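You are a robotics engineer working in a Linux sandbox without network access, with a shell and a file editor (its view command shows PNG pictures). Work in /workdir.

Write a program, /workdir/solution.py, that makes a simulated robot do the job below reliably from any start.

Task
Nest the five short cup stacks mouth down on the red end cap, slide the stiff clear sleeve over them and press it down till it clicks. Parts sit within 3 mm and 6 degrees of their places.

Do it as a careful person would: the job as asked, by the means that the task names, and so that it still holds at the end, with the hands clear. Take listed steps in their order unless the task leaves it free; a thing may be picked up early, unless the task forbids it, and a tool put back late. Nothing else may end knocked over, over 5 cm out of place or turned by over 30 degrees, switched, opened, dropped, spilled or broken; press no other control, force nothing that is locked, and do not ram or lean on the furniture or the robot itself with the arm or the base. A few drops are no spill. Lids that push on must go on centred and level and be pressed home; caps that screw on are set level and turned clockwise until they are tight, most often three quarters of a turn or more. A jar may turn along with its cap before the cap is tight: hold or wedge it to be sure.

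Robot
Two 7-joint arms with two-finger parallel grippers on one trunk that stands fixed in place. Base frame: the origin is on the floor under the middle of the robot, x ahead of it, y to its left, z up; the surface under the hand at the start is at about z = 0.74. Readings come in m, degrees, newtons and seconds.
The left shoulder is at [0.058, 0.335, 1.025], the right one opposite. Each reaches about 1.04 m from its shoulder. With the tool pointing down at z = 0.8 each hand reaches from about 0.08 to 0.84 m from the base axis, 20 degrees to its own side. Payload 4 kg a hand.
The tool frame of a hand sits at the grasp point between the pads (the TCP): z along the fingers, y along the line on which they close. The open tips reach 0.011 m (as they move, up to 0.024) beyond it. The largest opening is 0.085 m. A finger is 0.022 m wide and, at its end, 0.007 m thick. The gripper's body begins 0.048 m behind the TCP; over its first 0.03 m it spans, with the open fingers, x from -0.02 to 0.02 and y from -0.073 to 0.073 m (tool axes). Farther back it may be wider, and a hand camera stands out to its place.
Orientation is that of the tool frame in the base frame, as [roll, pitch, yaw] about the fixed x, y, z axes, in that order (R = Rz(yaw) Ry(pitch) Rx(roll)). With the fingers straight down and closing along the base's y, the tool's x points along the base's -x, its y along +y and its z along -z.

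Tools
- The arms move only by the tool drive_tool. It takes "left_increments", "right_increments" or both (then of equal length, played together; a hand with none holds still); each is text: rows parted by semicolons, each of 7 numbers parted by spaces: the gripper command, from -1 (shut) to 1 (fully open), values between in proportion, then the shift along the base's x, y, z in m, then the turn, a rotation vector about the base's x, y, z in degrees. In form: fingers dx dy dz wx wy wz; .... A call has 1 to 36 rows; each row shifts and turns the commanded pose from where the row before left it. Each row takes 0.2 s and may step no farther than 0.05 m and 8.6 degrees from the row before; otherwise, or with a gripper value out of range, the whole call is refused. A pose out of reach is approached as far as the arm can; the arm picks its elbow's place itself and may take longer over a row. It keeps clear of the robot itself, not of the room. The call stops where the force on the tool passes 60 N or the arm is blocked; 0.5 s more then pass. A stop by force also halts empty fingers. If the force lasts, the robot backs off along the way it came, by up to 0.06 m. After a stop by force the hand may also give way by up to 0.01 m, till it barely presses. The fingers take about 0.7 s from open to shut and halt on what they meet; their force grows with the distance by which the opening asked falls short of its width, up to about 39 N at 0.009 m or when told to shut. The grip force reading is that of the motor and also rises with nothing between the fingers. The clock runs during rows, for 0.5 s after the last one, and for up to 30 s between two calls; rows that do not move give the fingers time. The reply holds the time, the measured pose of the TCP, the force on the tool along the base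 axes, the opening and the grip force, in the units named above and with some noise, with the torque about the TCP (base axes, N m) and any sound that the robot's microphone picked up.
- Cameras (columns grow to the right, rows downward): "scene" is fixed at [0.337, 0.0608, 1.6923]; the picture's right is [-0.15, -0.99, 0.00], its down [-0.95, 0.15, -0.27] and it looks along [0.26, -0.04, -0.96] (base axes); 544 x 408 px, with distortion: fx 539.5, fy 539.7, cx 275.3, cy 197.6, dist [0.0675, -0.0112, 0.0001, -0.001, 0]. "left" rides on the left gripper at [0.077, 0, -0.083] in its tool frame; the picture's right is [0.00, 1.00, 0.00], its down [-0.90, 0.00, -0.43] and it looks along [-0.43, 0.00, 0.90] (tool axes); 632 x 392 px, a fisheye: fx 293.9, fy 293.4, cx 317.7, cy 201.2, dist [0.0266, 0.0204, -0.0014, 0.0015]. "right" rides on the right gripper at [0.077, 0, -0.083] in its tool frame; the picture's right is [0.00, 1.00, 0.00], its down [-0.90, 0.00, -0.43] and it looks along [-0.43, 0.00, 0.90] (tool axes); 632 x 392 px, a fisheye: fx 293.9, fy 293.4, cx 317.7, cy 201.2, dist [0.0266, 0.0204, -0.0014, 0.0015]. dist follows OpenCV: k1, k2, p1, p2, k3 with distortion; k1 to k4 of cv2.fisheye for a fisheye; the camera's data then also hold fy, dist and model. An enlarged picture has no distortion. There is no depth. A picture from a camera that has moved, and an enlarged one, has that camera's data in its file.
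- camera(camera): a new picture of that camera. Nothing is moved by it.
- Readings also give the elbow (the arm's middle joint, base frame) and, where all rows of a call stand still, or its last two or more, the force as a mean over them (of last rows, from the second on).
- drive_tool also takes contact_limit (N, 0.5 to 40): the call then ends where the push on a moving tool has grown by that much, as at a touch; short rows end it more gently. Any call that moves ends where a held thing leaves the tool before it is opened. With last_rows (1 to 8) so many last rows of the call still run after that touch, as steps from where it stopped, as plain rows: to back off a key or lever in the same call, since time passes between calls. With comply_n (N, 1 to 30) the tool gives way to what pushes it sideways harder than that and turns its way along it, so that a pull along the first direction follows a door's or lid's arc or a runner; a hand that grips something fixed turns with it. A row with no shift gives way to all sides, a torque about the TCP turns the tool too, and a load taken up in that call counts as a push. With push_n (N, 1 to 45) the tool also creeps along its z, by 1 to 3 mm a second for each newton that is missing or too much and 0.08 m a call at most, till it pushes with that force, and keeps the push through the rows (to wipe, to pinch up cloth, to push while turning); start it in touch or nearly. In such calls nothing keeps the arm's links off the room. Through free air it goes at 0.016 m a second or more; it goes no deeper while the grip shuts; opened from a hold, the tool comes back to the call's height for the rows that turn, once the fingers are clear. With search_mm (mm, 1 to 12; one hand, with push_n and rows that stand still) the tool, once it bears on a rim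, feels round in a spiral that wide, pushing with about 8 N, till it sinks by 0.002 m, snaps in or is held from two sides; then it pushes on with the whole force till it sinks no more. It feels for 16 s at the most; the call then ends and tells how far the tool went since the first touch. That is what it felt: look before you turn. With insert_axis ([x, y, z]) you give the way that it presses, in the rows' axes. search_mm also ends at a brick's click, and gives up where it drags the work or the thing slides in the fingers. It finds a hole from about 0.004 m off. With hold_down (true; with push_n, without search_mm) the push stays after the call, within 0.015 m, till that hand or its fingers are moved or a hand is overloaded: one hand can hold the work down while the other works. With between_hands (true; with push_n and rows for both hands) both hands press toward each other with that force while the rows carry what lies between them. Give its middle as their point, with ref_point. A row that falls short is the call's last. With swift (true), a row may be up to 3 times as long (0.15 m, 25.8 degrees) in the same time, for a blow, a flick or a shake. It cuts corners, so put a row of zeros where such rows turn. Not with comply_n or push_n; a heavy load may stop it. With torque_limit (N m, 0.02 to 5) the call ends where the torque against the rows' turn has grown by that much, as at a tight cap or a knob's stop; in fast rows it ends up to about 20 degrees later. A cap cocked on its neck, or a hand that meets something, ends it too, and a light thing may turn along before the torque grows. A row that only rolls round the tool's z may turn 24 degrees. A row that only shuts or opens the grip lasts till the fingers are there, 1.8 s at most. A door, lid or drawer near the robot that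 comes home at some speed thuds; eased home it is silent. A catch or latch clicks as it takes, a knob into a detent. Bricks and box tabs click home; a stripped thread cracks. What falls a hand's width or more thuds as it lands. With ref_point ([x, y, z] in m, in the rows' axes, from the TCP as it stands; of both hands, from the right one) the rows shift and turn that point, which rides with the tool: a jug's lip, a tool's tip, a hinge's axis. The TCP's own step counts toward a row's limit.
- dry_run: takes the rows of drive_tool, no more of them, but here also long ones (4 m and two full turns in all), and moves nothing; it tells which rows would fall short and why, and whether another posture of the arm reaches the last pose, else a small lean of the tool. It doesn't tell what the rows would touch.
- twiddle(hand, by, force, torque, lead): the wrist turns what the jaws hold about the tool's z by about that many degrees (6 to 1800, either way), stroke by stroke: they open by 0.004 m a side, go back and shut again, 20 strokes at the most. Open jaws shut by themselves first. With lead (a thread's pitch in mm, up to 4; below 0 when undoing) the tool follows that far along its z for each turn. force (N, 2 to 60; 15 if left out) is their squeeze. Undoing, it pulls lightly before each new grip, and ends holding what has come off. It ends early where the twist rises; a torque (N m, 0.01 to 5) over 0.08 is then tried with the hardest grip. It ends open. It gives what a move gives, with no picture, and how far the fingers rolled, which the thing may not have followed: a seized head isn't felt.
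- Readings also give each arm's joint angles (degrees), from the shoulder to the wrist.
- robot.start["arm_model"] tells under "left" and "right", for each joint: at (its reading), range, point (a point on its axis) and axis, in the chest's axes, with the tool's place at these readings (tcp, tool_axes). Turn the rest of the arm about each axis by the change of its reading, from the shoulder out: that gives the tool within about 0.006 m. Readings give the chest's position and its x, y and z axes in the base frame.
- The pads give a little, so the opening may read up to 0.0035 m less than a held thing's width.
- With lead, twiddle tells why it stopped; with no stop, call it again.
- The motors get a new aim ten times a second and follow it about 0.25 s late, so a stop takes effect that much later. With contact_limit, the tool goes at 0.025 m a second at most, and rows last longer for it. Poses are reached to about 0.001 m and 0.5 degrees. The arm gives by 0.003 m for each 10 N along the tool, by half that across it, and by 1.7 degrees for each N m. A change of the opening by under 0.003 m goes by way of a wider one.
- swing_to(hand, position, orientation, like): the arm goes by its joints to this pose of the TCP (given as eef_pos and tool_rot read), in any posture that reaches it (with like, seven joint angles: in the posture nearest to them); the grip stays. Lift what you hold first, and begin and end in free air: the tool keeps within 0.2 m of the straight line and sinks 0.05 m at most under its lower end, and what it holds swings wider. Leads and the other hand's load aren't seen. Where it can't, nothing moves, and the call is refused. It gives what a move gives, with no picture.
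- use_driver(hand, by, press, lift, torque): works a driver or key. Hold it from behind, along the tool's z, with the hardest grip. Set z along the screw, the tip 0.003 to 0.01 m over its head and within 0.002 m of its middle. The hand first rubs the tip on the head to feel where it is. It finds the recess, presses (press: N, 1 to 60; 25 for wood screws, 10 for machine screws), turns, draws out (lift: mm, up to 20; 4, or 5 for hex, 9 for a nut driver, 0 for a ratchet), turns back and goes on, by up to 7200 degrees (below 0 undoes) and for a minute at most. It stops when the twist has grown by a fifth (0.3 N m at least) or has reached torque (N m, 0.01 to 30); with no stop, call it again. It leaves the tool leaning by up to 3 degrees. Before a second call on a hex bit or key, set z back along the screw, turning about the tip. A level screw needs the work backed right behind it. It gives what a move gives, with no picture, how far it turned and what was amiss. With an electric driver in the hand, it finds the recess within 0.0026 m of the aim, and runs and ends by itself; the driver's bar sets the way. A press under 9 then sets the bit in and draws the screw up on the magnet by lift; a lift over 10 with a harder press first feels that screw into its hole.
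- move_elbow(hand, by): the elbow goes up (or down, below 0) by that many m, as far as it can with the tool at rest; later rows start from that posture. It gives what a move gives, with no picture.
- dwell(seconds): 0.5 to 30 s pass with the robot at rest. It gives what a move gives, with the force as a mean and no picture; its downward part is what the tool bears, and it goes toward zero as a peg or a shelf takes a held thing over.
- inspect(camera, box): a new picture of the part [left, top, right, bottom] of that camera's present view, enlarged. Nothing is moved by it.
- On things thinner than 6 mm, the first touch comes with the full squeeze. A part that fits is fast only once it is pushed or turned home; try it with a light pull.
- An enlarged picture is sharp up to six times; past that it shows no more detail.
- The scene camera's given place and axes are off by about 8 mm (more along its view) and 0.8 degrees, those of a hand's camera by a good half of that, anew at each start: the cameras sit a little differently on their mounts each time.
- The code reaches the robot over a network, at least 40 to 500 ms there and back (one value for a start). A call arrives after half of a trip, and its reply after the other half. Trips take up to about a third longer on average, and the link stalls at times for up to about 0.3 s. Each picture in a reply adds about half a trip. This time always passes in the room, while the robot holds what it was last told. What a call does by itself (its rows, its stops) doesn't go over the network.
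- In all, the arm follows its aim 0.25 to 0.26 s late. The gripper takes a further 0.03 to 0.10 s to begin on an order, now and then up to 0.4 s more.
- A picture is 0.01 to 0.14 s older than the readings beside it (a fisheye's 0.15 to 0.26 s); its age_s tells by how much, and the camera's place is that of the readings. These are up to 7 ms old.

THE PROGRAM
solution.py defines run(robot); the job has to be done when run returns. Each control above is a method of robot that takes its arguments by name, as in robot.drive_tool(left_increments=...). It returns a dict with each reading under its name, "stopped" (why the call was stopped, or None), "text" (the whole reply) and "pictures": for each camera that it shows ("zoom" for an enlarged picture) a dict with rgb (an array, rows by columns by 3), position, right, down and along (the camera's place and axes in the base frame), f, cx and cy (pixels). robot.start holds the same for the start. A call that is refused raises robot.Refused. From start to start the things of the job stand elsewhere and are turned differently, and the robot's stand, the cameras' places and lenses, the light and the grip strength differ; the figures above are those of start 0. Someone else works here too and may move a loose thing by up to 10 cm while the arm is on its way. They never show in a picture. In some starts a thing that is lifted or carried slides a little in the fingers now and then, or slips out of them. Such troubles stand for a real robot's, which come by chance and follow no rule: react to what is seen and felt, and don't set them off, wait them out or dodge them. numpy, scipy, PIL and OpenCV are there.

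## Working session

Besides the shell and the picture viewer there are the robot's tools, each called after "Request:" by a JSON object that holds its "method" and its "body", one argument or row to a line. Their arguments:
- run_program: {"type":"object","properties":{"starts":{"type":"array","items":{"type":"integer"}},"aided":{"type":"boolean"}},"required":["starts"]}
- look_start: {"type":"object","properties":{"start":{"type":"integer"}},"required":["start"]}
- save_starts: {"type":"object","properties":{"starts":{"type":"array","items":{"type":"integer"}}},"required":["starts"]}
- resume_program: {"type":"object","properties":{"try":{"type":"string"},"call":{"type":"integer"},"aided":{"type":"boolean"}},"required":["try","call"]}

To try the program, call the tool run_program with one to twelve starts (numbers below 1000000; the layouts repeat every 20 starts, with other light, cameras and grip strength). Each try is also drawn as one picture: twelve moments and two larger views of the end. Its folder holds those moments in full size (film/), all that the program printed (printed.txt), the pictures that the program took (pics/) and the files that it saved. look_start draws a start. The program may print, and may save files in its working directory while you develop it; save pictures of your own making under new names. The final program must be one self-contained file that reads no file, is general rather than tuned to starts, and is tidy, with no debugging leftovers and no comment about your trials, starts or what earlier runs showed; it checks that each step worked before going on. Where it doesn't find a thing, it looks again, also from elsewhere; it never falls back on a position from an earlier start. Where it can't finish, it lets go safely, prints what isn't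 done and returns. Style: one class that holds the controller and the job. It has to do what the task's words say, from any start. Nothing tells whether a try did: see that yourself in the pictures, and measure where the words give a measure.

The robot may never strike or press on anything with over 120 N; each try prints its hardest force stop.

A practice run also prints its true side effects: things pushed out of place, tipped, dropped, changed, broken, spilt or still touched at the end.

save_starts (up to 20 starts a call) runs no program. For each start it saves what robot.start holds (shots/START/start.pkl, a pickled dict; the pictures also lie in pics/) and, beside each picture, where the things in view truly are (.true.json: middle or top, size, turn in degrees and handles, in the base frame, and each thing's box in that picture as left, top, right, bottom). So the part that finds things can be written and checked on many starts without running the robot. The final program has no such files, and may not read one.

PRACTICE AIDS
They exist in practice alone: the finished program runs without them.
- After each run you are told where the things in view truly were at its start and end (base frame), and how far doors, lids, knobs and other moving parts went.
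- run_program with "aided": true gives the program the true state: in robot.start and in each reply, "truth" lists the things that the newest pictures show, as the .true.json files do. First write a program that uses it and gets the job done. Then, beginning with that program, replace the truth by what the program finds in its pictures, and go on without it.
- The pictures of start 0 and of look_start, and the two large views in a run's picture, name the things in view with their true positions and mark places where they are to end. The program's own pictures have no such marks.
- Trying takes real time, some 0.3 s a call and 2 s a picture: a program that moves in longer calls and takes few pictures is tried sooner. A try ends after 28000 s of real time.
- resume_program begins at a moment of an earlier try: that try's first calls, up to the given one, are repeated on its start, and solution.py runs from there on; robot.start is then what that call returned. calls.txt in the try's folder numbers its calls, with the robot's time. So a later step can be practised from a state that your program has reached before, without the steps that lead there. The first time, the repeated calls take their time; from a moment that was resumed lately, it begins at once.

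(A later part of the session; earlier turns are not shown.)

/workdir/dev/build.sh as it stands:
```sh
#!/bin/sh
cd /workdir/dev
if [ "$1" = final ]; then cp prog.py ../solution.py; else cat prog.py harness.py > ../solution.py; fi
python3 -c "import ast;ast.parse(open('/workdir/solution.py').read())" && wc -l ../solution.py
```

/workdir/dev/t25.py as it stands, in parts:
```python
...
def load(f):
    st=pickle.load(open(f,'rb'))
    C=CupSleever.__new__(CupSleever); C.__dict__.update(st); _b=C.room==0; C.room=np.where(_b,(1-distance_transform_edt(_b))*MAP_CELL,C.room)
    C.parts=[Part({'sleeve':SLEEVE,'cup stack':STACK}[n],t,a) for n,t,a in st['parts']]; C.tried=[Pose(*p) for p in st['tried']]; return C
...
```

Request:
{"method": "resume_program", "body": {
  "try": "034_start517",
  "call": 256
}}

```text
start 517: the program ran to its end; ended at 410 s after 1 calls; force stops 0; side effects: tube sleeve is still touched; picture: runs/037_start517/film.png
truly, at the start (base frame, m): five-cup stack middle [0.585, 0.225, 0.773], turned 145.0 degrees; five-cup stack middle [0.715, 0.279, 0.773], turned 56.0 degrees; five-cup stack middle [0.721, 0.153, 0.773], turned 72.0 degrees; five-cup stack middle [0.718, 0.378, 0.773], turned -4.0 degrees; five-cup stack middle [0.639, 0.061, 0.773], turned 71.0 degrees; stiff clear sleeve middle [0.648, -0.111, 0.819], turned -14.0 degrees; red sleeve end cap middle [0.72, 0.035, 0.756], turned -90.0 degrees; red scrap tray middle [0.435, 0.54, 0.751], turned -90.0 degrees; blue hose plug middle [0.545, -0.507, 0.748], turned -180.0 degrees; brass cone nut middle [0.435, 0.66, 0.861], turned -90.0 degrees; red hose plug middle [0.465, -0.512, 0.748], turned -180.0 degrees
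truly, at the end (base frame, m): five-cup stack middle [0.72, 0.037, 0.827], turned 127.0 degrees; five-cup stack middle [0.72, 0.037, 0.848], turned 12.0 degrees; five-cup stack middle [0.72, 0.036, 0.806], turned 60.0 degrees; five-cup stack middle [0.757, -0.097, 0.763], turned -145.0 degrees; five-cup stack middle [0.72, 0.036, 0.785], turned 70.0 degrees; stiff clear sleeve middle [0.683, -0.074, 0.996], turned -8.0 degrees; red sleeve end cap middle [0.72, 0.035, 0.756], turned -90.0 degrees; brass cone nut middle [0.435, 0.66, 0.861], turned -90.0 degrees; nylon pilot cone middle [0.435, 0.66, 0.835], turned -90.0 degrees; sleeving leaflet middle [0.924, 0.035, 0.873], turned -90.0 degrees; new curling die middle [0.435, 0.66, 0.81], turned -90.0 degrees; red scrap tray middle [0.435, 0.54, 0.751], turned -90.0 degrees
{'stopped': None, 'time': 408.1, 'right_eef_pos': [0.6857, -0.0724, 1.0487], 'right_tool_rot': [-179.7, -39.9, 29.3], 'right_ft_force': [0.1, -0.4, 0.0], 'right_wrist_torque': [0.01, -0.03, 0.01], 'right_grip_width': 0.0557, 'right_grasp_force': 19.0, 'right_joint angles': [9.3, 27.6, -15.4, 84.5, 2.5, 29.2, 7.2], 'right_elbow': [0.2497, -0.3066, 1.3984]}
{'right_eef_pos': [0.6856, -0.0723, 1.0488], 'right_ft_force': [0.1, 0.2, 0.5]}
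```

Request:
{"method": "resume_program", "body": {
  "try": "034_start517",
  "call": 257
}}

```text
start 517: the program ran to its end; ended at 412 s after 1 calls; force stops 0; side effects: tube sleeve is still touched; picture: runs/038_start517/film.png
truly, at the start (base frame, m): five-cup stack middle [0.585, 0.225, 0.773], turned 145.0 degrees; five-cup stack middle [0.715, 0.279, 0.773], turned 56.0 degrees; five-cup stack middle [0.721, 0.153, 0.773], turned 72.0 degrees; five-cup stack middle [0.718, 0.378, 0.773], turned -4.0 degrees; five-cup stack middle [0.639, 0.061, 0.773], turned 71.0 degrees; stiff clear sleeve middle [0.648, -0.111, 0.819], turned -14.0 degrees; red sleeve end cap middle [0.72, 0.035, 0.756], turned -90.0 degrees; red scrap tray middle [0.435, 0.54, 0.751], turned -90.0 degrees; blue hose plug middle [0.545, -0.507, 0.748], turned -180.0 degrees; brass cone nut middle [0.435, 0.66, 0.861], turned -90.0 degrees; red hose plug middle [0.465, -0.512, 0.748], turned -180.0 degrees
truly, at the end (base frame, m): five-cup stack middle [0.72, 0.037, 0.827], turned 127.0 degrees; five-cup stack middle [0.72, 0.037, 0.848], turned 12.0 degrees; five-cup stack middle [0.72, 0.036, 0.806], turned 60.0 degrees; five-cup stack middle [0.757, -0.097, 0.763], turned -145.0 degrees; five-cup stack middle [0.72, 0.036, 0.785], turned 70.0 degrees; stiff clear sleeve middle [0.684, -0.073, 0.834], turned -8.0 degrees; red sleeve end cap middle [0.72, 0.035, 0.756], turned -90.0 degrees; sleeving leaflet middle [0.924, 0.035, 0.873], turned -90.0 degrees; brass cone nut middle [0.435, 0.66, 0.861], turned -90.0 degrees; nylon pilot cone middle [0.435, 0.66, 0.835], turned -90.0 degrees; new curling die middle [0.435, 0.66, 0.81], turned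 -90.0 degrees; red scrap tray middle [0.435, 0.54, 0.751], turned -90.0 degrees
{'stopped': None, 'time': 410.3, 'right_eef_pos': [0.6869, -0.0714, 0.8862], 'right_tool_rot': [-179.7, -39.9, 29.3], 'right_ft_force': [0.1, -0.4, 0.0], 'right_wrist_torque': [0.01, -0.03, 0.01], 'right_grip_width': 0.0557, 'right_grasp_force': 19.0, 'right_joint angles': [11.5, 40.0, -12.1, 97.0, 4.4, 4.4, 7.0], 'right_elbow': [0.3227, -0.2846, 1.3474]}
{'right_eef_pos': [0.6871, -0.0715, 0.8866], 'right_ft_force': [0.1, 0.2, 0.5]}
```

```bash
cd /workdir/dev; ./build.sh final
```

```text
1329 ../solution.py
```

```bash
cd /workdir/dev; cmp prog.py ../solution.py && echo final-in-place; cat > t27.py <<'E'
import pickle,glob,sys,numpy as np
np.set_printoptions(precision=0,suppress=True,linewidth=220)
n=0
for f in sorted(sum((glob.glob(f'/workdir/runs/{p}/log.pkl') for p in sys.argv[1:]),[])):
    L=pickle.load(open(f,'rb')); prev=L[0][2]; show=0
    for i,(name,kw,o) in enumerate(L[1:],1):
        if name=='drive_tool':
            h='left' if 'left_increments' in kw else 'right'; n+=1
            R=np.array([[float(x) for x in r.split()] for r in kw[h+'_increments'].split(';')])
            miss=np.array(o[h+'_eef_pos'])-prev[h+'_eef_pos']-R[:,1:4].sum(0)
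            big=np.linalg.norm(miss)>0.006 and not o['stopped']
            if big or show:
                extra=[l for l in o['text'].split('\n') if ':' not in l[:40] or 'short' in l or 'reach' in l]
                print('*' if big else ' ',f.split('/')[3],i,h[0],'rows',len(R),'step',R[:,1:4].sum(0)*1e3,'miss',miss*1e3,'z',o[h+'_eef_pos'][2],'F',np.array(o[h+'_ft_force']),'J',np.array(prev[h+'_joint angles'])[4:],np.array(o[h+'_joint angles'])[4:],(o['stopped'] or '')[:30],' '.join(extra)[:110])
            show=big
        if 'left_eef_pos' in o: prev=o
print(n,'drive calls')
E
python3 t27.py '014*' '025*' '031*' '032*' | cut -c1-290 | tail -70
```

```text
final-in-place
* 014_start200 23 l rows 15 step [-220.  474.  129.] miss [ 1.  1. -7.] z 1.0634 F [0. 0. 1.] J [ 44.  37. -31.] [11. 76. 10.]  left joints allow a turn about the tool's z of: [220.0, -190.0]
  014_start200 24 l rows 2 step [-1. -0.  7.] miss [-0. -0.  1.] z 1.0713 F [-0.  0.  0.] J [11. 76. 10.] [10. 77. 10.]  left joints allow a turn about the tool's z of: [210.0, -190.0]
* 014_start200 86 r rows 6 step [-91. 167.   2.] miss [-1. -3.  5.] z 1.0637 F [-1. -0. -0.] J [ 26.  36. -33.] [ 35.  54. -59.]  right joints allow a turn about the tool's z of: [130.0, -250.0]
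  014_start200 87 r rows 2 step [ 1.  4. -5.] miss [1. 1. 0.] z 1.0593 F [-1.  0.  1.] J [ 35.  54. -59.] [ 35.  54. -60.]  right joints allow a turn about the tool's z of: [130.0, -260.0]
* 014_start200 117 r rows 17 step [-226. -557.  119.] miss [ 1. -4. -5.] z 1.0642 F [ 0. -1.  0.] J [ 44.  43. -10.] [ 6. 75. 16.]  right joints allow a turn about the tool's z of: [200.0, -220.0]
  014_start200 118 r rows 2 step [-1.  4.  5.] miss [0. 2. 2.] z 1.0712 F [-0.  0.  1.] J [ 6. 75. 16.] [ 6. 77. 14.]  right joints allow a turn about the tool's z of: [190.0, -210.0]
* 014_start200 126 r rows 6 step [-94. 171.   0.] miss [-7.  2.  0.] z 1.0593 F [-0.  0.  0.] J [ 12.  34. -21.] [ 24.  50. -52.]  right joints allow a turn about the tool's z of: [190.0, -250.0]
  014_start200 127 r rows 2 step [ 7. -1. -0.] miss [ 1. -1.  1.] z 1.0595 F [-1.  0.  0.] J [ 24.  50. -52.] [ 23.  49. -50.]  right joints allow a turn about the tool's z of: [190.0, -240.0]
* 014_start200 129 r rows 12 step [-112. -404.    9.] miss [ 5. -1.  3.] z 1.0719 F [-1. -1.  0.] J [ 23.  49. -50.] [-4. 77. 25.]  right joints allow a turn about the tool's z of: [210.0, -150.0]
  014_start200 130 r rows 2 step [-5.  1. -3.] miss [-2.  1. -1.] z 1.0678 F [-0.  0. -0.] J [-4. 77. 25.] [-4. 76. 26.]  right joints allow a turn about the tool's z of: [210.0, -150.0]
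* 014_start200 221 l rows 13 step [-111.  436.   13.] miss [-6.  5.  3.] z 1.0719 F [-0.  0.  0.] J [ 24.  51. -54.] [-5. 77. 27.]  left joints allow a turn about the tool's z of: [150.0, -210.0]
  014_start200 222 l rows 2 step [ 6. -5. -3.] miss [ 2. -2.  1.] z 1.0697 F [-0. -1.  0.] J [-5. 77. 27.] [-4. 76. 26.]  left joints allow a turn about the tool's z of: [150.0, -210.0]
* 014_start200 285 l rows 10 step [-22. 322.  -2.] miss [-6. -1.  2.] z 0.951 F [0. 0. 0.] J [-3. 34.  2.] [-8. 24.  8.]  left joints allow a turn about the tool's z of: [230.0, -230.0]
  014_start200 286 l rows 2 step [ 6.  1. -2.] miss [ 1. -0. -0.] z 0.9484 F [ 0. -0. -0.] J [-8. 24.  8.] [-8. 25.  7.]  left joints allow a turn about the tool's z of: [230.0, -230.0]
* 014_start205 127 l rows 4 step [  3.   1. -98.] miss [ 4.  5. -1.] z 0.8495 F [-0. -1.  0.] J [ 18.  20. -17.] [ 24.   1. -22.]  left joints allow a turn about the tool's z of: [260.0, -260.0]
  014_start205 128 l rows 2 step [-4. -4.  1.] miss [ 0. -1.  1.] z 0.8516 F [-1.  0. -0.] J [ 24.   1. -22.] [ 23.   1. -22.]  left joints allow a turn about the tool's z of: [260.0, -260.0]
* 014_start205 183 l rows 16 step [-242.  536.  118.] miss [-3. -2.  5.] z 1.0733 F [ 0. -0. -0.] J [ 26.  40. -17.] [ 2. 77. 18.]  left joints allow a turn about the tool's z of: [220.0, -200.0]
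  014_start205 184 l rows 2 step [ 3.  2. -5.] miss [ 1. -1. -2.] z 1.067 F [ 0. -0. -0.] J [ 2. 77. 18.] [ 2. 76. 18.]  left joints allow a turn about the tool's z of: [220.0, -200.0]
* 014_start211 45 r rows 14 step [ -61. -508.   13.] miss [-3. -4.  3.] z 1.0725 F [-1.  0.  0.] J [ 39.  62. -72.] [-2. 77. 24.]  right joints allow a turn about the tool's z of: [200.0, -160.0]
  014_start211 46 r rows 2 step [ 3.  4. -3.] miss [ 0.  0. -0.] z 1.0691 F [ 0.  0. -0.] J [-2. 77. 24.] [-2. 76. 23.]  right joints allow a turn about the tool's z of: [200.0, -160.0]
* 025_start327 172 l rows 36 step [-105.    8.    0.] miss [ -1.  -2. -28.] z 0.7697 F [ 0. -1.  2.] J [ 34.  43. -13.] [ 40.  26. -28.]  left joints allow a turn about the tool's z of: [230.0, -240.0]
  025_start327 173 l rows 4 step [0. 0. 0.] miss [-0.  1.  1.] z 0.7708 F [ 1. -0.  2.] J [ 40.  26. -28.] [ 40.  26. -28.]  left joints allow a turn about the tool's z of: [230.0, -240.0]
* 025_start328 23 l rows 16 step [-258.  518.  130.] miss [-4. -3.  4.] z 1.0738 F [ 0. -0.  0.] J [ 32.  41. -20.] [ 5. 77. 16.]  left joints allow a turn about the tool's z of: [220.0, -190.0]
  025_start328 24 l rows 2 step [ 4.  3. -4.] miss [ 2.  1. -1.] z 1.0689 F [-0. -1.  1.] J [ 5. 77. 16.] [ 6. 76. 15.]  left joints allow a turn about the tool's z of: [210.0, -200.0]
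* 025_start331 126 l rows 10 step [-162.  271.  108.] miss [-0.  3. -7.] z 1.0515 F [ 0. -1.  1.] J [-6. 14.  6.] [-2. 44.  7.]  left joints allow a turn about the tool's z of: [170.0, -180.0]
  025_start331 127 l rows 2 step [ 0. -3.  7.] miss [ 1. -1.  1.] z 1.0596 F [ 0.  0. -0.] J [-2. 44.  7.] [-0. 46.  4.]  left joints allow a turn about the tool's z of: [170.0, -180.0]
* 031_start344 199 l rows 10 step [-156.  272.  108.] miss [5. 4. 2.] z 1.061 F [0. 1. 0.] J [ 8. 30. -6.] [ 12.  50. -32.]  left joints allow a turn about the tool's z of: [210.0, -150.0]
  031_start344 200 l rows 2 step [-5. -4. -2.] miss [-1. -0. -1.] z 1.0584 F [-0.  0.  0.] J [ 12.  50. -32.] [ 13.  49. -34.]  left joints allow a turn about the tool's z of: [220.0, -150.0]
* 031_start345 55 r rows 13 step [ 127.  435. -118.] miss [ 3. -5.  2.] z 0.9505 F [-0. -0.  1.] J [ 2. 76. 19.] [ 26.  25. -22.]  right joints allow a turn about the tool's z of: [230.0, -230.0]
  031_start345 56 r rows 2 step [-3.  5. -2.] miss [-0.  1. -1.] z 0.9479 F [-1. -1.  0.] J [ 26.  25. -22.] [ 26.  24. -22.]  right joints allow a turn about the tool's z of: [230.0, -230.0]
* 031_start345 161 r rows 8 step [ 123.  174. -119.] miss [-7. -3.  2.] z 0.951 F [0. 0. 1.] J [ 3. 76. 17.] [ 17.  18. -15.]  right joints allow a turn about the tool's z of: [240.0, -240.0]
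  031_start345 162 r rows 2 step [ 7.  3. -2.] miss [ 2. -1. -0.] z 0.9486 F [-0.  0.  0.] J [ 17.  18. -15.] [ 16.  18. -15.]  right joints allow a turn about the tool's z of: [240.0, -240.0]
* 031_start345 190 r rows 5 step [  -2. -155.  -24.] miss [ 0. -5.  4.] z 0.9522 F [-0.  0. -0.] J [ 25.  17. -21.] [ 23.   8. -20.]  right joints allow a turn about the tool's z of: [240.0, -240.0]
  031_start345 191 r rows 2 step [-0.  5. -4.] miss [-1.  2. -0.] z 0.9486 F [-0.  0.  0.] J [ 23.   8. -20.] [ 23.   8. -21.]  right joints allow a turn about the tool's z of: [240.0, -240.0]
* 032_start383 23 l rows 16 step [-206.  510.  132.] miss [-5.  3.  3.] z 1.0729 F [-0.  0. -0.] J [ 42.  37. -30.] [ 8. 77. 13.]  left joints allow a turn about the tool's z of: [210.0, -190.0]
  032_start383 24 l rows 2 step [ 5. -3. -3.] miss [ 1. -2. -1.] z 1.0695 F [-1.  0. -1.] J [ 8. 77. 13.] [ 9. 77. 11.]  left joints allow a turn about the tool's z of: [220.0, -190.0]
* 032_start383 47 r rows 11 step [-106. -356.   13.] miss [ 6. -2.  0.] z 1.0692 F [-0.  0.  0.] J [ 36.  50. -57.] [ 4. 76. 17.]  right joints allow a turn about the tool's z of: [200.0, -210.0]
  032_start383 48 r rows 2 step [-6.  2. -0.] miss [-1.  1.  1.] z 1.0696 F [1. 0. 0.] J [ 4. 76. 17.] [ 4. 76. 17.]  right joints allow a turn about the tool's z of: [200.0, -220.0]
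* 032_start403 27 r rows 8 step [-81. 175. -94.] miss [ 2.  6. -3.] z 0.9665 F [-0. -0.  0.] J [-6. 48. 23.] [ -4.  47. -50.]  right joints allow a turn about the tool's z of: [160.0, -260.0]
  032_start403 28 r rows 2 step [-2. -6.  4.] miss [-0.  0. -1.] z 0.9694 F [-0.  0.  0.] J [ -4.  47. -50.] [ -4.  46. -50.]  right joints allow a turn about the tool's z of: [170.0, -260.0]
* 032_start403 46 r rows 11 step [-107. -353.   12.] miss [3. 3. 4.] z 1.0731 F [ 1.  0. -1.] J [ 34.  50. -55.] [ 2. 77. 18.]  right joints allow a turn about the tool's z of: [200.0, -210.0]
  032_start403 47 r rows 2 step [-3. -3. -4.] miss [-0.  0. -1.] z 1.0682 F [-0. -1.  0.] J [ 2. 77. 18.] [ 2. 76. 18.]  right joints allow a turn about the tool's z of: [200.0, -220.0]
* 032_start403 50 l rows 5 step [123. -46.  -0.] miss [ 2.  5. -1.] z 1.058 F [-0.  0.  0.] J [ 16.  49. -32.] [ 28.  40. -42.]  left joints allow a turn about the tool's z of: [240.0, -200.0]
  032_start403 51 l rows 2 step [-2. -5.  1.] miss [-0. -0.  0.] z 1.0592 F [ 0. -0.  0.] J [ 28.  40. -42.] [ 29.  40. -43.]  left joints allow a turn about the tool's z of: [240.0, -200.0]
* 032_start423 39 r rows 9 step [-133. -261.  121.] miss [1. 0. 6.] z 1.0667 F [-0. -0. -0.] J [ 34.  30. -26.] [ 4. 47. -3.]  right joints allow a turn about the tool's z of: [170.0, -240.0]
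  032_start423 40 r rows 2 step [-1. -0. -6.] miss [-1. -0. -2.] z 1.0584 F [ 1.  0. -1.] J [ 4. 47. -3.] [ 4. 45. -2.]  right joints allow a turn about the tool's z of: [170.0, -240.0]
9630 drive calls
```

```bash
cd /workdir; cmp dev/prog.py solution.py && echo same; wc -l solution.py; ls dev | head -80; cat dev/build.sh
```

```text
same
1329 solution.py
a.png
b.png
base.py
build.sh
calls.py
exp_catch.py
exp_drop.py
exp_hang.py
exp_lay.py
exp_mouth.py
exp_slip.py
exp_slot.py
exp_watch.py
geo.py
geo2.py
geo3.py
harness.py
m0.png
m12.png
m18.png
m6.png
mkres.py
mont.py
p1_head.py
prog.py
prog_v1.py
prog_v2.py
prog_v3.py
prog_v4.py
prog_v5.py
prog_v6.py
prog_v7.py
prog_v8.py
prog_v9.py
replay.py
rings.py
summ.py
surv.py
t1.py
t10.py
t11.py
t12.py
t12.sh
t13.py
t14.py
t15.py
t16.py
t17.py
t18.py
t19.py
t2.py
t20.py
t21.py
t22.py
t22b.py
t23.py
t24.py
t25.py
t26.py
t27.py
t3.py
t4.py
t5.py
t6.py
t7.py
t8.py
t8.sh
t9.py
#!/bin/sh
cd /workdir/dev
if [ "$1" = final ]; then cp prog.py ../solution.py; else cat prog.py harness.py > ../solution.py; fi
python3 -c "import ast;ast.parse(open('/workdir/solution.py').read())" && wc -l ../solution.py
```

```bash
cd /workdir; sed -n 1,480p solution.py
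```

```text
"""Nest five cup stacks on the red end cap, then click the clear sleeve down over them.

Both hand cameras are calibrated on the cap and survey the table. Every part is measured again just
before it is gripped and while it is held. A step that does not go as expected raises RuntimeError:
the hand then backs off, the table is surveyed anew and the job goes on from what is really there.
Lengths are in metres, angles in degrees and forces in newtons.
"""
from collections import namedtuple
from functools import lru_cache
from itertools import product

import cv2
import numpy as np
from scipy.ndimage import binary_opening, distance_transform_edt, label, map_coordinates
from scipy.optimize import least_squares
from scipy.spatial.transform import Rotation

Pose = namedtuple("Pose", "at turn")
# A picture with its camera. The rows of axes are right, down and along; dist is None if enlarged.
View = namedtuple("View", "rgb origin axes focal middle dist")
# A wide view with a value from 0 to 1 for each pixel; seen is 0 where known things are in view.
Sight = namedtuple("Sight", "view blue vivid pale red light seen")
# A bright circle that lies depth under a part's top and shows best in one colour channel.
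Ring = namedtuple("Ring", "depth inner outer channel")
# A round thing: its radius at some depths under its top, and the ring on its top.
Shape = namedtuple("Shape", "name depths radii ring", defaults=(None,))
# The axis of a part points from its mouth to its closed top.
Part = namedtuple("Part", "shape top axis")
# How far under a part's top it is held, the fingers' openings, their angles to its axis, how far
# short of that axis the grasp point stays, how steep the line between the fingers may be, and how
# much of the safe distance from the cards may be given up.
Grip = namedtuple("Grip", "depth wide tight leans standoff steepest leeway", defaults=(0, 1, 0))
Choice = namedtuple("Choice", "cost pose")
Plan = namedtuple("Plan", "cost hand grip part pick goal place")

STACK = Shape("cup stack", (0, 0.050, 0.067), (0.0187, 0.025, 0.025), Ring(0, 0.0177, 0.0188, 1))
SLEEVE = Shape("sleeve", (0, 0.158), (0.0285, 0.0285), Ring(0, 0.0236, 0.0276, 0))
CAP = Shape("end cap", (0, 0.025), (0.032, 0.032), Ring(0, 0.0298, 0.0318, 0))
COLLAR = Shape("holder's collar", (0, 0.016), (0.044, 0.044))
FLANGE = Shape("holder's flange and lugs", (0, 0.005), (0.072, 0.072))
SLEEVE_MOUTH = Ring(0.157, 0.0269, 0.0284, 0)
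TOP_GRIPS = {STACK: Grip(0.017, 0.064, 0.0385, (30, 22, 38, 46)),
             SLEEVE: Grip(0.023, 0.085, 0.050, (40, 36, 45))}
NARROW_GRIPS = {STACK: TOP_GRIPS[STACK]._replace(wide=0.054, leeway=0.007),
                SLEEVE: TOP_GRIPS[SLEEVE]._replace(wide=0.070, leeway=0.007)}
MOUTH_GRIPS = {STACK: Grip(0.035, 0.070, 0.042, (135, -135, 120, -120)),
               SLEEVE: Grip(0.130, 0.085, 0.050, (135, -135, 120, -120))}
PRESS = Grip(0.0, 0.0, 0.0, ())
WEDGE_LEANS = tuple(side * lean for lean in (90, 75, 105, 55, 125) for side in (1, -1))
WEDGE_GRIPS = {STACK: Grip(0.033, 0.044, 0.038, WEDGE_LEANS, 0.035, 0.55),
               SLEEVE: Grip(0.079, 0.055, 0.050, WEDGE_LEANS, 0.035, 0.55)}
OFF_THE_CARD = np.array([-0.045, 0.0, 0.0])     # the last leg of a drag
RIGHTING_LEANS = (50, -50, 42, -42, 58, -58)
TURNING_LEANS = (90, -90, 70, -70)
LABEL_DEPTHS = (0.004, 0.018, 0.024, 0.030, 0.06)
STACKS = 5
PITCH = 0.021           # each nested stack raises the pile by this much
SEAT_DEPTH = 0.013      # the cups and the sleeve stand this far under the cap's rim
ROUGH_TABLE = 0.74      # until it has been measured
CARD_HEIGHT = 0.28      # the instruction cards on the benches are no taller than this
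CARD_LEAN = 0.45        # and lean away from the robot by at least this much of their height
OVER_PARTS = 0.21       # an empty hand travels at least this high over the table
OVER_CARDS = 0.32
LEAST_GAP = 0.003
AWKWARD = 12            # the cost of a plan that leaves the fingers hardly any room
RING_SEEN = 0.42        # a ring counts as found when this share of its edges shows
ROUNDS = 20             # how often the table is surveyed before the job is given up

SIDES = {"left": 1, "right": -1}
SHOULDER = np.array([0.058, 0.335, 1.025])
ARM_REACH = 0.72        # from the shoulder to the wrist
LEAST_STRETCH = 0.37    # the share of that reach at which the elbow is fully bent
HAND_LENGTH = 0.3095    # from the wrist to the grasp point
FULL_OPENING = 0.085
REST_POSTURE = [-20, 12, 0, 90, 0, 75, 20]
UP = np.array([0.0, 0.0, 1.0])
MAP_CORNER, MAP_CELL, MAP_SIZE = np.array([0.25, -0.70]), 0.004, (200, 350)

# Where a hand looks at the cap to calibrate its camera: swing, lean, back, aside and height.
CAP_LOOKS = ((0, 30, 0.06, 0.17, 0.32), (45, 30, 0.06, 0.03, 0.23), (0, 50, 0.01, 0.0, 0.23),
             (-45, 30, 0.06, -0.03, 0.23), (0, 12, 0.13, -0.06, 0.23), (0, 35, 0.03, -0.12, 0.3),
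             (0, 30, 0.03, 0.0, 0.2), (30, 42, 0.0, 0.08, 0.26), (-30, 20, 0.08, 0.08, 0.26))
# Where a hand surveys the table: ahead of the cap, out to its own side, and its lean.
STATIONS = ((-0.16, 0.27, 25), (-0.04, 0.22, 35), (-0.13, 0.05, 30))


# ---- Geometry ----

def unit(vector):
    return vector / np.maximum(np.linalg.norm(vector, axis=-1, keepdims=True), 1e-9)


def circle(count):
    """Evenly spaced unit vectors in a plane."""
    angles = np.arange(count) * 2 * np.pi / count
    return np.stack([np.cos(angles), np.sin(angles)], axis=-1)


def compass(count):
    """Evenly spaced level unit vectors."""
    return np.pad(circle(count), ((0, 0), (0, 1)))


def heading(degrees):
    """The level unit vector that points this far to the left of ahead."""
    return np.array([np.cos(np.radians(degrees)), np.sin(np.radians(degrees)), 0.0])


def bearing(vector):
    return np.degrees(np.arctan2(vector[1], vector[0]))


def apart(first, second):
    """The level distance between points."""
    return np.linalg.norm(np.asarray(first)[..., :2] - np.asarray(second)[..., :2], axis=-1)


def at_height(point, height):
    return np.array([point[0], point[1], height])


def across(axis):
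    """Two unit vectors square to an axis and to each other, as rows."""
    first = unit(np.cross(axis, [0.48, 0.6, 0.64]))
    return np.stack([first, np.cross(axis, first)], axis=-2)


def attitude(azimuth, lean):
    """Tool axes for fingers that lean from straight down toward azimuth, camera on the far side."""
    ahead, lean = heading(azimuth), np.radians(lean)
    x, z = np.cos(lean) * ahead + np.sin(lean) * UP, np.sin(lean) * ahead - np.cos(lean) * UP
    return np.stack([x, np.cross(z, x), z], axis=1)


def turn_between(start, end):
    """The rotation vector about the base axes from one attitude to another."""
    return Rotation.from_matrix(end @ start.T).as_rotvec(degrees=True)


def angle_between(start, end):
    return np.linalg.norm(turn_between(start, end))


def turned(turn, degrees):
    return Rotation.from_rotvec(degrees, degrees=True).as_matrix() @ turn


def raised(pose, by):
    return Pose(pose.at + by * UP, pose.turn)


def drawn_back(pose, by):
    return Pose(pose.at - by * pose.turn[:, 2], pose.turn)


def no_lower(pose, height):
    return raised(pose, max(0, height - pose.at[2]))


def between(start, end, share):
    return Pose(start.at + share * (end.at - start.at),
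                turned(start.turn, share * turn_between(start.turn, end.turn)))


def step_between(start, end):
    """The shift and the turn from one pose to another."""
    return np.r_[end.at - start.at, turn_between(start.turn, end.turn)]


def sweep(path):
    """Closely spaced poses along the straight legs of a path."""
    poses = []
    for start, end in zip(path, path[1:]):
        steps = max(np.linalg.norm(end.at - start.at) / 0.015,
                    angle_between(start.turn, end.turn) / 8)
        poses += [between(start, end, share) for share in np.linspace(0, 1, int(steps) + 2)]
    return poses


def shoulder(hand):
    return SHOULDER * [1, SIDES[hand], 1]


def stretch(hand, pose):
    """How far the wrist is from the shoulder, as a share of the arm's reach."""
    return np.linalg.norm(pose.at - HAND_LENGTH * pose.turn[:, 2] - shoulder(hand)) / ARM_REACH


def length(shape):
    return shape.depths[-1]


def mouth(part):
    return part.top - length(part.shape) * part.axis


def middle_of(part):
    return part.top - length(part.shape) / 2 * part.axis


def stands(part):
    return part.axis[2] > 0.9


def resting(shape, feet, axis):
    """A part, or many, with a given axis and resting on the table with its middle over feet."""
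    height = max(np.array(shape.depths) * axis[2] + np.array(shape.radii) * np.hypot(*axis[:2]))
    return Part(shape, feet + length(shape) / 2 * at_height(axis, 0) + height * UP, axis)


def lying_axes(shape, count):
    """The axes of a part that lies on its side, in so many directions."""
    return unit(compass(count) - (shape.radii[1] - shape.radii[0]) / shape.depths[1] * UP)


def in_tool(part, pose):
    return Part(part.shape, (part.top - pose.at) @ pose.turn, part.axis @ pose.turn)


def in_base(load, pose):
    return Part(load.shape, pose.at + pose.turn @ load.top, pose.turn @ load.axis)


def holding(load, turn, goal):
    """The pose, close to a given attitude, that holds a load just like the goal."""
    turn = turned(turn, np.degrees(np.cross(turn @ load.axis, goal.axis)))
    return Pose(goal.top - turn @ load.top, turn)


def surface(shape, tops, axes, depths):
    """Points on the wall of one or many placings of a shape, in circles at the given depths."""
    spokes = circle(16) @ across(axes)
    radii = np.interp(depths, shape.depths, shape.radii)
    return np.concatenate([(tops - depth * axes)[..., None, :] + radius * spokes
                           for depth, radius in zip(depths, radii)], axis=-2)


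def hull(part):
    return surface(*part, np.linspace(0, length(part.shape), 8))


def distance_to(part, points):
    """How far points lie outside a part; zero inside."""
    depth = (part.top - points) @ part.axis
    radial = np.linalg.norm(points - part.top + depth[..., None] * part.axis, axis=-1)
    beside = radial - np.interp(depth, part.shape.depths, part.shape.radii)
    beyond = np.maximum(-depth, depth - length(part.shape))
    return np.hypot(np.maximum(beside, 0), np.maximum(beyond, 0))


def box_points(*spans):
    """Points on the faces of a box, about a centimetre apart."""
    steps = [np.linspace(low, high, int(abs(high - low) / 0.011) + 2) for low, high in spans]
    points = np.stack(np.meshgrid(*steps), axis=-1).reshape(-1, 3)
    return points[np.isclose(points[:, :, None], np.array(spans)).any(axis=(1, 2))]


def tip_length(opening):
    """How far the fingertips reach beyond the grasp point."""
    return np.sqrt(0.057 ** 2 - (opening / 2 - 0.005) ** 2) - 0.033


@lru_cache(maxsize=None)
def finger_boxes(opening):
    """The fingers, their links and the palm, each as points in the tool frame."""
    half, tip = opening / 2, tip_length(opening)
    boxes = [box_points((-0.02, 0.02), (-0.04, 0.04), (-0.1, -0.048))]
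    for x, y, z in (((-0.011, 0.011), (half, half + 0.014), (tip - 0.04, tip)),
                    ((-0.018, 0.018), (half - 0.006, half + 0.031), (tip - 0.062, tip - 0.038)),
                    ((-0.02, 0.02), (0.02, max(half + 0.031, 0.064)), (-0.097, tip - 0.06))):
        boxes += [box_points(x, y, z) * [1, side, 1] for side in (1, -1)]
    return boxes


@lru_cache(maxsize=None)
def hand_points(opening):
    """The whole hand up to the wrist, with its camera and fittings, as points in the tool frame."""
    fittings = [box_points((0.062, 0.096), (-0.014, 0.014), (-0.12, -0.081)),
                box_points((0.03, 0.08), (-0.048, 0.048), (-0.178, -0.128)),
                box_points((-0.055, -0.03), (-0.016, 0.016), (-0.122, -0.079))]
    wrist = [compass(16) * (0.04 if back < 0.16 else 0.05) - back * UP
             for back in np.arange(0.092, 0.37, 0.018)]
    return np.concatenate(finger_boxes(opening) + fittings + wrist)


# ---- Pictures ----

SPOKES = circle(72)
PINCH = SPOKES[:, 1] ** 2   # how much of a squeeze each spoke of a ring loses


def view_of(picture):
    return View(picture["rgb"], np.array(picture["position"]),
                np.array([picture["right"], picture["down"], picture["along"]]),
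                np.array([picture["f"], picture.get("fy", picture["f"])]),
                np.array([picture["cx"], picture["cy"]]), picture.get("dist"))


def project(view, points):
    """The pixels at which points of the base frame show."""
    local = (points - view.origin) @ view.axes.T
    if view.dist is None:
        return view.middle + view.focal * local[..., :2] / local[..., 2:]
    off_axis = np.linalg.norm(local[..., :2], axis=-1, keepdims=True) + 1e-12
    angle = np.arctan2(off_axis, local[..., 2:])
    bent = angle * np.polyval([*view.dist[::-1], 1], np.minimum(angle, 1.4) ** 2)
    return view.middle + view.focal * local[..., :2] * bent / off_axis


def sample(image, pixels):
    """The values of an image between its pixels; zero outside it."""
    return map_coordinates(image, [pixels[..., 1], pixels[..., 0]], order=1)


def ramp(values, low, high):
    return np.clip((values - low) / (high - low), 0, 1)


def log_colours(view, blur):
    return np.log(cv2.GaussianBlur(view.rgb.astype(np.float32), (0, 0), blur) + 6)


def shows_red(view, centre):
    """Whether the picture is red round a point."""
    red, green, _ = np.moveaxis(log_colours(view, 1.2), -1, 0)
    return np.median(sample(red - green, project(view, centre + 0.008 * compass(16)))) > 0.4


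def ring_vote(light, view, ring, centre, frame, pinch, reach):
    """The share of a ring that stands out at its best place in one plane, and that place."""
    cell = 0.0004
    margin = 0.0005 + (ring.outer - ring.inner) / 8
    radii = np.array([ring.inner - margin, (ring.inner + ring.outer) / 2, ring.outer + margin])
    shifts = SPOKES[::2, None] * (radii - pinch * PINCH[::2, None])[..., None]
    shifts = np.rint(shifts / cell).astype(int)
    border, span = np.abs(shifts).max(), int(reach / cell)
    steps = np.arange(-border - span, border + span + 1) * cell
    plane = centre + steps[:, None, None] * frame[0] + steps[None, :, None] * frame[1]
    flat = cv2.remap(light, project(view, plane).astype(np.float32), None, cv2.INTER_LINEAR,
                     borderMode=cv2.BORDER_REPLICATE)
    size, votes = 2 * span + 1, 0
    for spoke in shifts + border:
        inner, middle, outer = (flat[i:i + size, j:j + size] for i, j in spoke)
        votes = votes + ramp(middle - np.maximum(inner, outer), 0.01, 0.1)
    i, j = np.unravel_index(np.argmax(votes), votes.shape)
    return votes[i, j] / len(shifts), plane[i + border, j + border]


def find_edges(light, view, centre, spokes, radii, offsets):
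    """Along each spoke, the point where the light falls fastest, and how fast it falls there."""
    points = centre + spokes[:, None] * (radii[:, None] + offsets)[..., None]
    fall = -np.gradient(sample(light, project(view, points)), axis=1)
    fall /= abs(offsets[1] - offsets[0]) * 1000
    return points[np.arange(len(points)), fall.argmax(axis=1)], fall.max(axis=1)


def fit_ring(light, view, ring, centre, frame, pinch, free):
    """Draw a ring onto the edges near it. Gives the share of them that shows, and its middle.

    The rows of frame are two directions in the ring's plane, and its axis; free tells which of the
    shifts along them, and whether the pinch, may change.
    """
    def misfit(change):
        middle, rays = centre + (change * free)[:3] @ frame, edges - view.origin
        depths = (middle - view.origin) @ frame[2] / (rays @ frame[2])
        radii = np.linalg.norm(view.origin + rays * depths[..., None] - middle, axis=-1)
        wanted = np.array([[ring.inner], [ring.outer]]) - (pinch + change[3] * free[3]) * PINCH
        return ((radii - wanted) * ramp(falls, 0.02, 0.12)).ravel()

    for span in (0.0009, 0.0007, 0.0005):
        offsets = np.linspace(-span, span, 41)
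        edges, falls = map(np.array, zip(*(
            find_edges(light, view, centre, SPOKES @ frame[:2], radius - pinch * PINCH, outward)
            for radius, outward in ((ring.inner, -offsets), (ring.outer, offsets)))))
        fit = least_squares(misfit, np.zeros(4), bounds=(-0.01, 0.01), loss="cauchy",
                            f_scale=0.00015, x_scale=0.001, gtol=None, max_nfev=20)
        centre, pinch = centre + (fit.x * free)[:3] @ frame, pinch + fit.x[3] * free[3]
    return np.mean((np.abs(fit.fun) < 0.0003) & (falls.ravel() > 0.08)), centre


def find_ring(view, ring, centre, axis, reach, rise, squeeze=None):
    """Measure a ring near centre: within reach across its axis and within rise along it.

    With squeeze, the ring may be pinched along that direction. Gives the share of its edges that
    shows, and its middle.
    """
    light = log_colours(view, 1.2)[..., ring.channel].copy()
    frame, pinches = np.array([*across(axis), axis]), [0]
    if squeeze is not None:
        long_way = unit(np.cross(squeeze, axis))
        frame, pinches = np.array([long_way, np.cross(axis, long_way), axis]), [0, 0.0007, 0.0014]
    step = (np.linalg.norm(view.origin - centre) - rise) * 0.0005 / ring.outer
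    heights = np.linspace(-rise, rise, int(np.ceil(2 * rise / step)) + 1)
    trials = [(*ring_vote(light, view, ring, centre + height * axis, frame, pinch, reach), pinch)
              for height, pinch in product(heights, pinches)]
    trials.sort(key=lambda trial: -trial[0])
    free = np.array([True, True, rise > 0, squeeze is not None])
    return max((fit_ring(light, view, ring, middle, frame, pinch, free)
                for _, middle, pinch in trials[:3]), key=lambda fit: fit[0])


def unhidden(view, solids):
    """One where a wide picture shows the room, zero on some convex solids and in dark corners."""
    hidden = (view.rgb.max(axis=2) < 12).astype(np.uint8)
    for points in solids:
        cv2.fillConvexPoly(hidden, cv2.convexHull(project(view, points).astype(np.int32)), 1)
    return 1 - cv2.dilate(hidden, np.ones((7, 7), np.uint8)).astype(np.float32)


def table_colour(view, seen):
    """The usual colour of the table top in front of the robot, as logarithms."""
    pixels = project(view, box_points((0.5, 0.72), (-0.25, 0.25), (ROUGH_TABLE, ROUGH_TABLE)))
    columns, rows = pixels[sample(seen, pixels) > 0.99].astype(int).T
    colours = log_colours(view, 0.7)[rows, columns]
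    blueness = colours[:, 2] - colours[:, 0]
    return np.median(colours[blueness >= np.median(blueness)], axis=0)


def sight_of(view, seen, table):
    """Sort the pixels of a wide view by how their colour differs from the table's."""
    red, green, blue = np.moveaxis(log_colours(view, 0.7) - table.astype(np.float32), -1, 0)
    bluish = ramp(blue - red, -0.22, -0.12)
    bare = bluish * ramp(blue - red, 0.45, 0.3) * ramp(blue - green, -0.2, -0.12)
    vivid = cv2.morphologyEx(ramp(blue - red, 0.1, 0.25), cv2.MORPH_CLOSE, np.ones((11, 11)))
    return Sight(view, seen * bare * ramp(np.abs(green), 0.9, 0.7), seen * vivid,
                 seen * (1 - bluish) * ramp(red, -0.4, -0.1),
                 seen * ramp(red - green, 0.5, 0.8), red.copy(), seen)


def outline_match(sight, shape, tops, axes, slack):
    """How well placings of a solid shape show pale inside their outline and bare table outside.

    Also gives how much of their inside shows bare table, which no other thing could account for.
    """
    pixels = project(sight.view, surface(shape, tops, axes, shape.depths))
    corners = np.take_along_axis(pixels, (pixels @ circle(16).T).argmax(axis=1)[..., None], axis=1)
    edges = np.roll(corners, -1, axis=1) - corners
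    normals = np.tile(circle(32)[1::2], (2, 1))
    outline = np.concatenate([corners + edges / 3, corners + 2 * edges / 3], axis=1)
    outline += 0.8 * normals    # blur spreads bright things by about a pixel
    margin = slack * sight.view.focal[0] / np.linalg.norm(tops - sight.view.origin, axis=1)
    inside, outside = (outline + side * margin[:, None, None] * normals for side in (-1, 1))
    core = (outline + outline.mean(axis=1, keepdims=True)) / 2
    pale, holes = ((2 * sample(image, inside) + sample(image, core)) / 3
                   for image in (sight.pale, sight.blue))
    weights = np.tile(np.sqrt(np.linalg.norm(edges, axis=2) + 0.5), 2)
    weights /= weights.sum(axis=1, keepdims=True)
    weights *= sample(sight.seen, inside) * sample(sight.seen, outside)
    fit = (weights * (pale + sample(sight.blue, outside) - 1)).sum(axis=1)
    seen = weights.sum(axis=1)
    return fit / np.sqrt(np.where(seen > 0.55, seen, np.nan)), holes.mean(axis=1)


def ring_match(sight, ring, tops, axes):
    """How much of a ring stands out from both its sides, for placings of a part."""
    middles = tops - ring.depth * axes
    spokes = circle(24) @ across(axes)
    pixels = project(sight.view, middles[:, None] + spokes * (ring.inner + ring.outer) / 2)
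    normals = unit(np.roll(pixels, 1, axis=1) - np.roll(pixels, -1, axis=1))[..., ::-1] * [1, -1]
    scale = sight.view.focal[0] / np.linalg.norm(middles - sight.view.origin, axis=1)
    offsets = (2 + scale * (ring.outer - ring.inner) * 0.7)[:, None, None] * normals
    sides = np.maximum(sample(sight.light, pixels + offsets), sample(sight.light, pixels - offsets))
    contrast = ramp(sample(sight.light, pixels) - sides, 0.02, 0.1 + 60 * (ring.outer - ring.inner))
    return np.where(sample(sight.seen, pixels).mean(axis=1) > 0.8, contrast.mean(axis=1), np.nan)


def agreed(scores):
    """The mean of the better half of the views that see each placing; two views at the least."""
    scores = np.asarray(scores)
    count = np.maximum((np.isfinite(scores).sum(axis=0) + 1) // 2, 2)
    best_first = -np.sort(-np.nan_to_num(scores), axis=0)
    return (best_first * (np.arange(len(scores))[:, None] < count)).sum(axis=0) / count


def label_match(sight, tops, axes):
    """How well lying placings of the sleeve show its vivid blue label between pale stretches."""
    pixels = project(sight.view, np.stack([tops - depth * axes for depth in LABEL_DEPTHS]))
    band = sample(sight.vivid, pixels[1:-1]).mean(axis=0)
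    beside = sample(sight.pale, pixels[[0, -1]]).prod(axis=0)
    return np.where(sample(sight.seen, pixels).min(axis=0) > 0.9, band * beside, np.nan)
```

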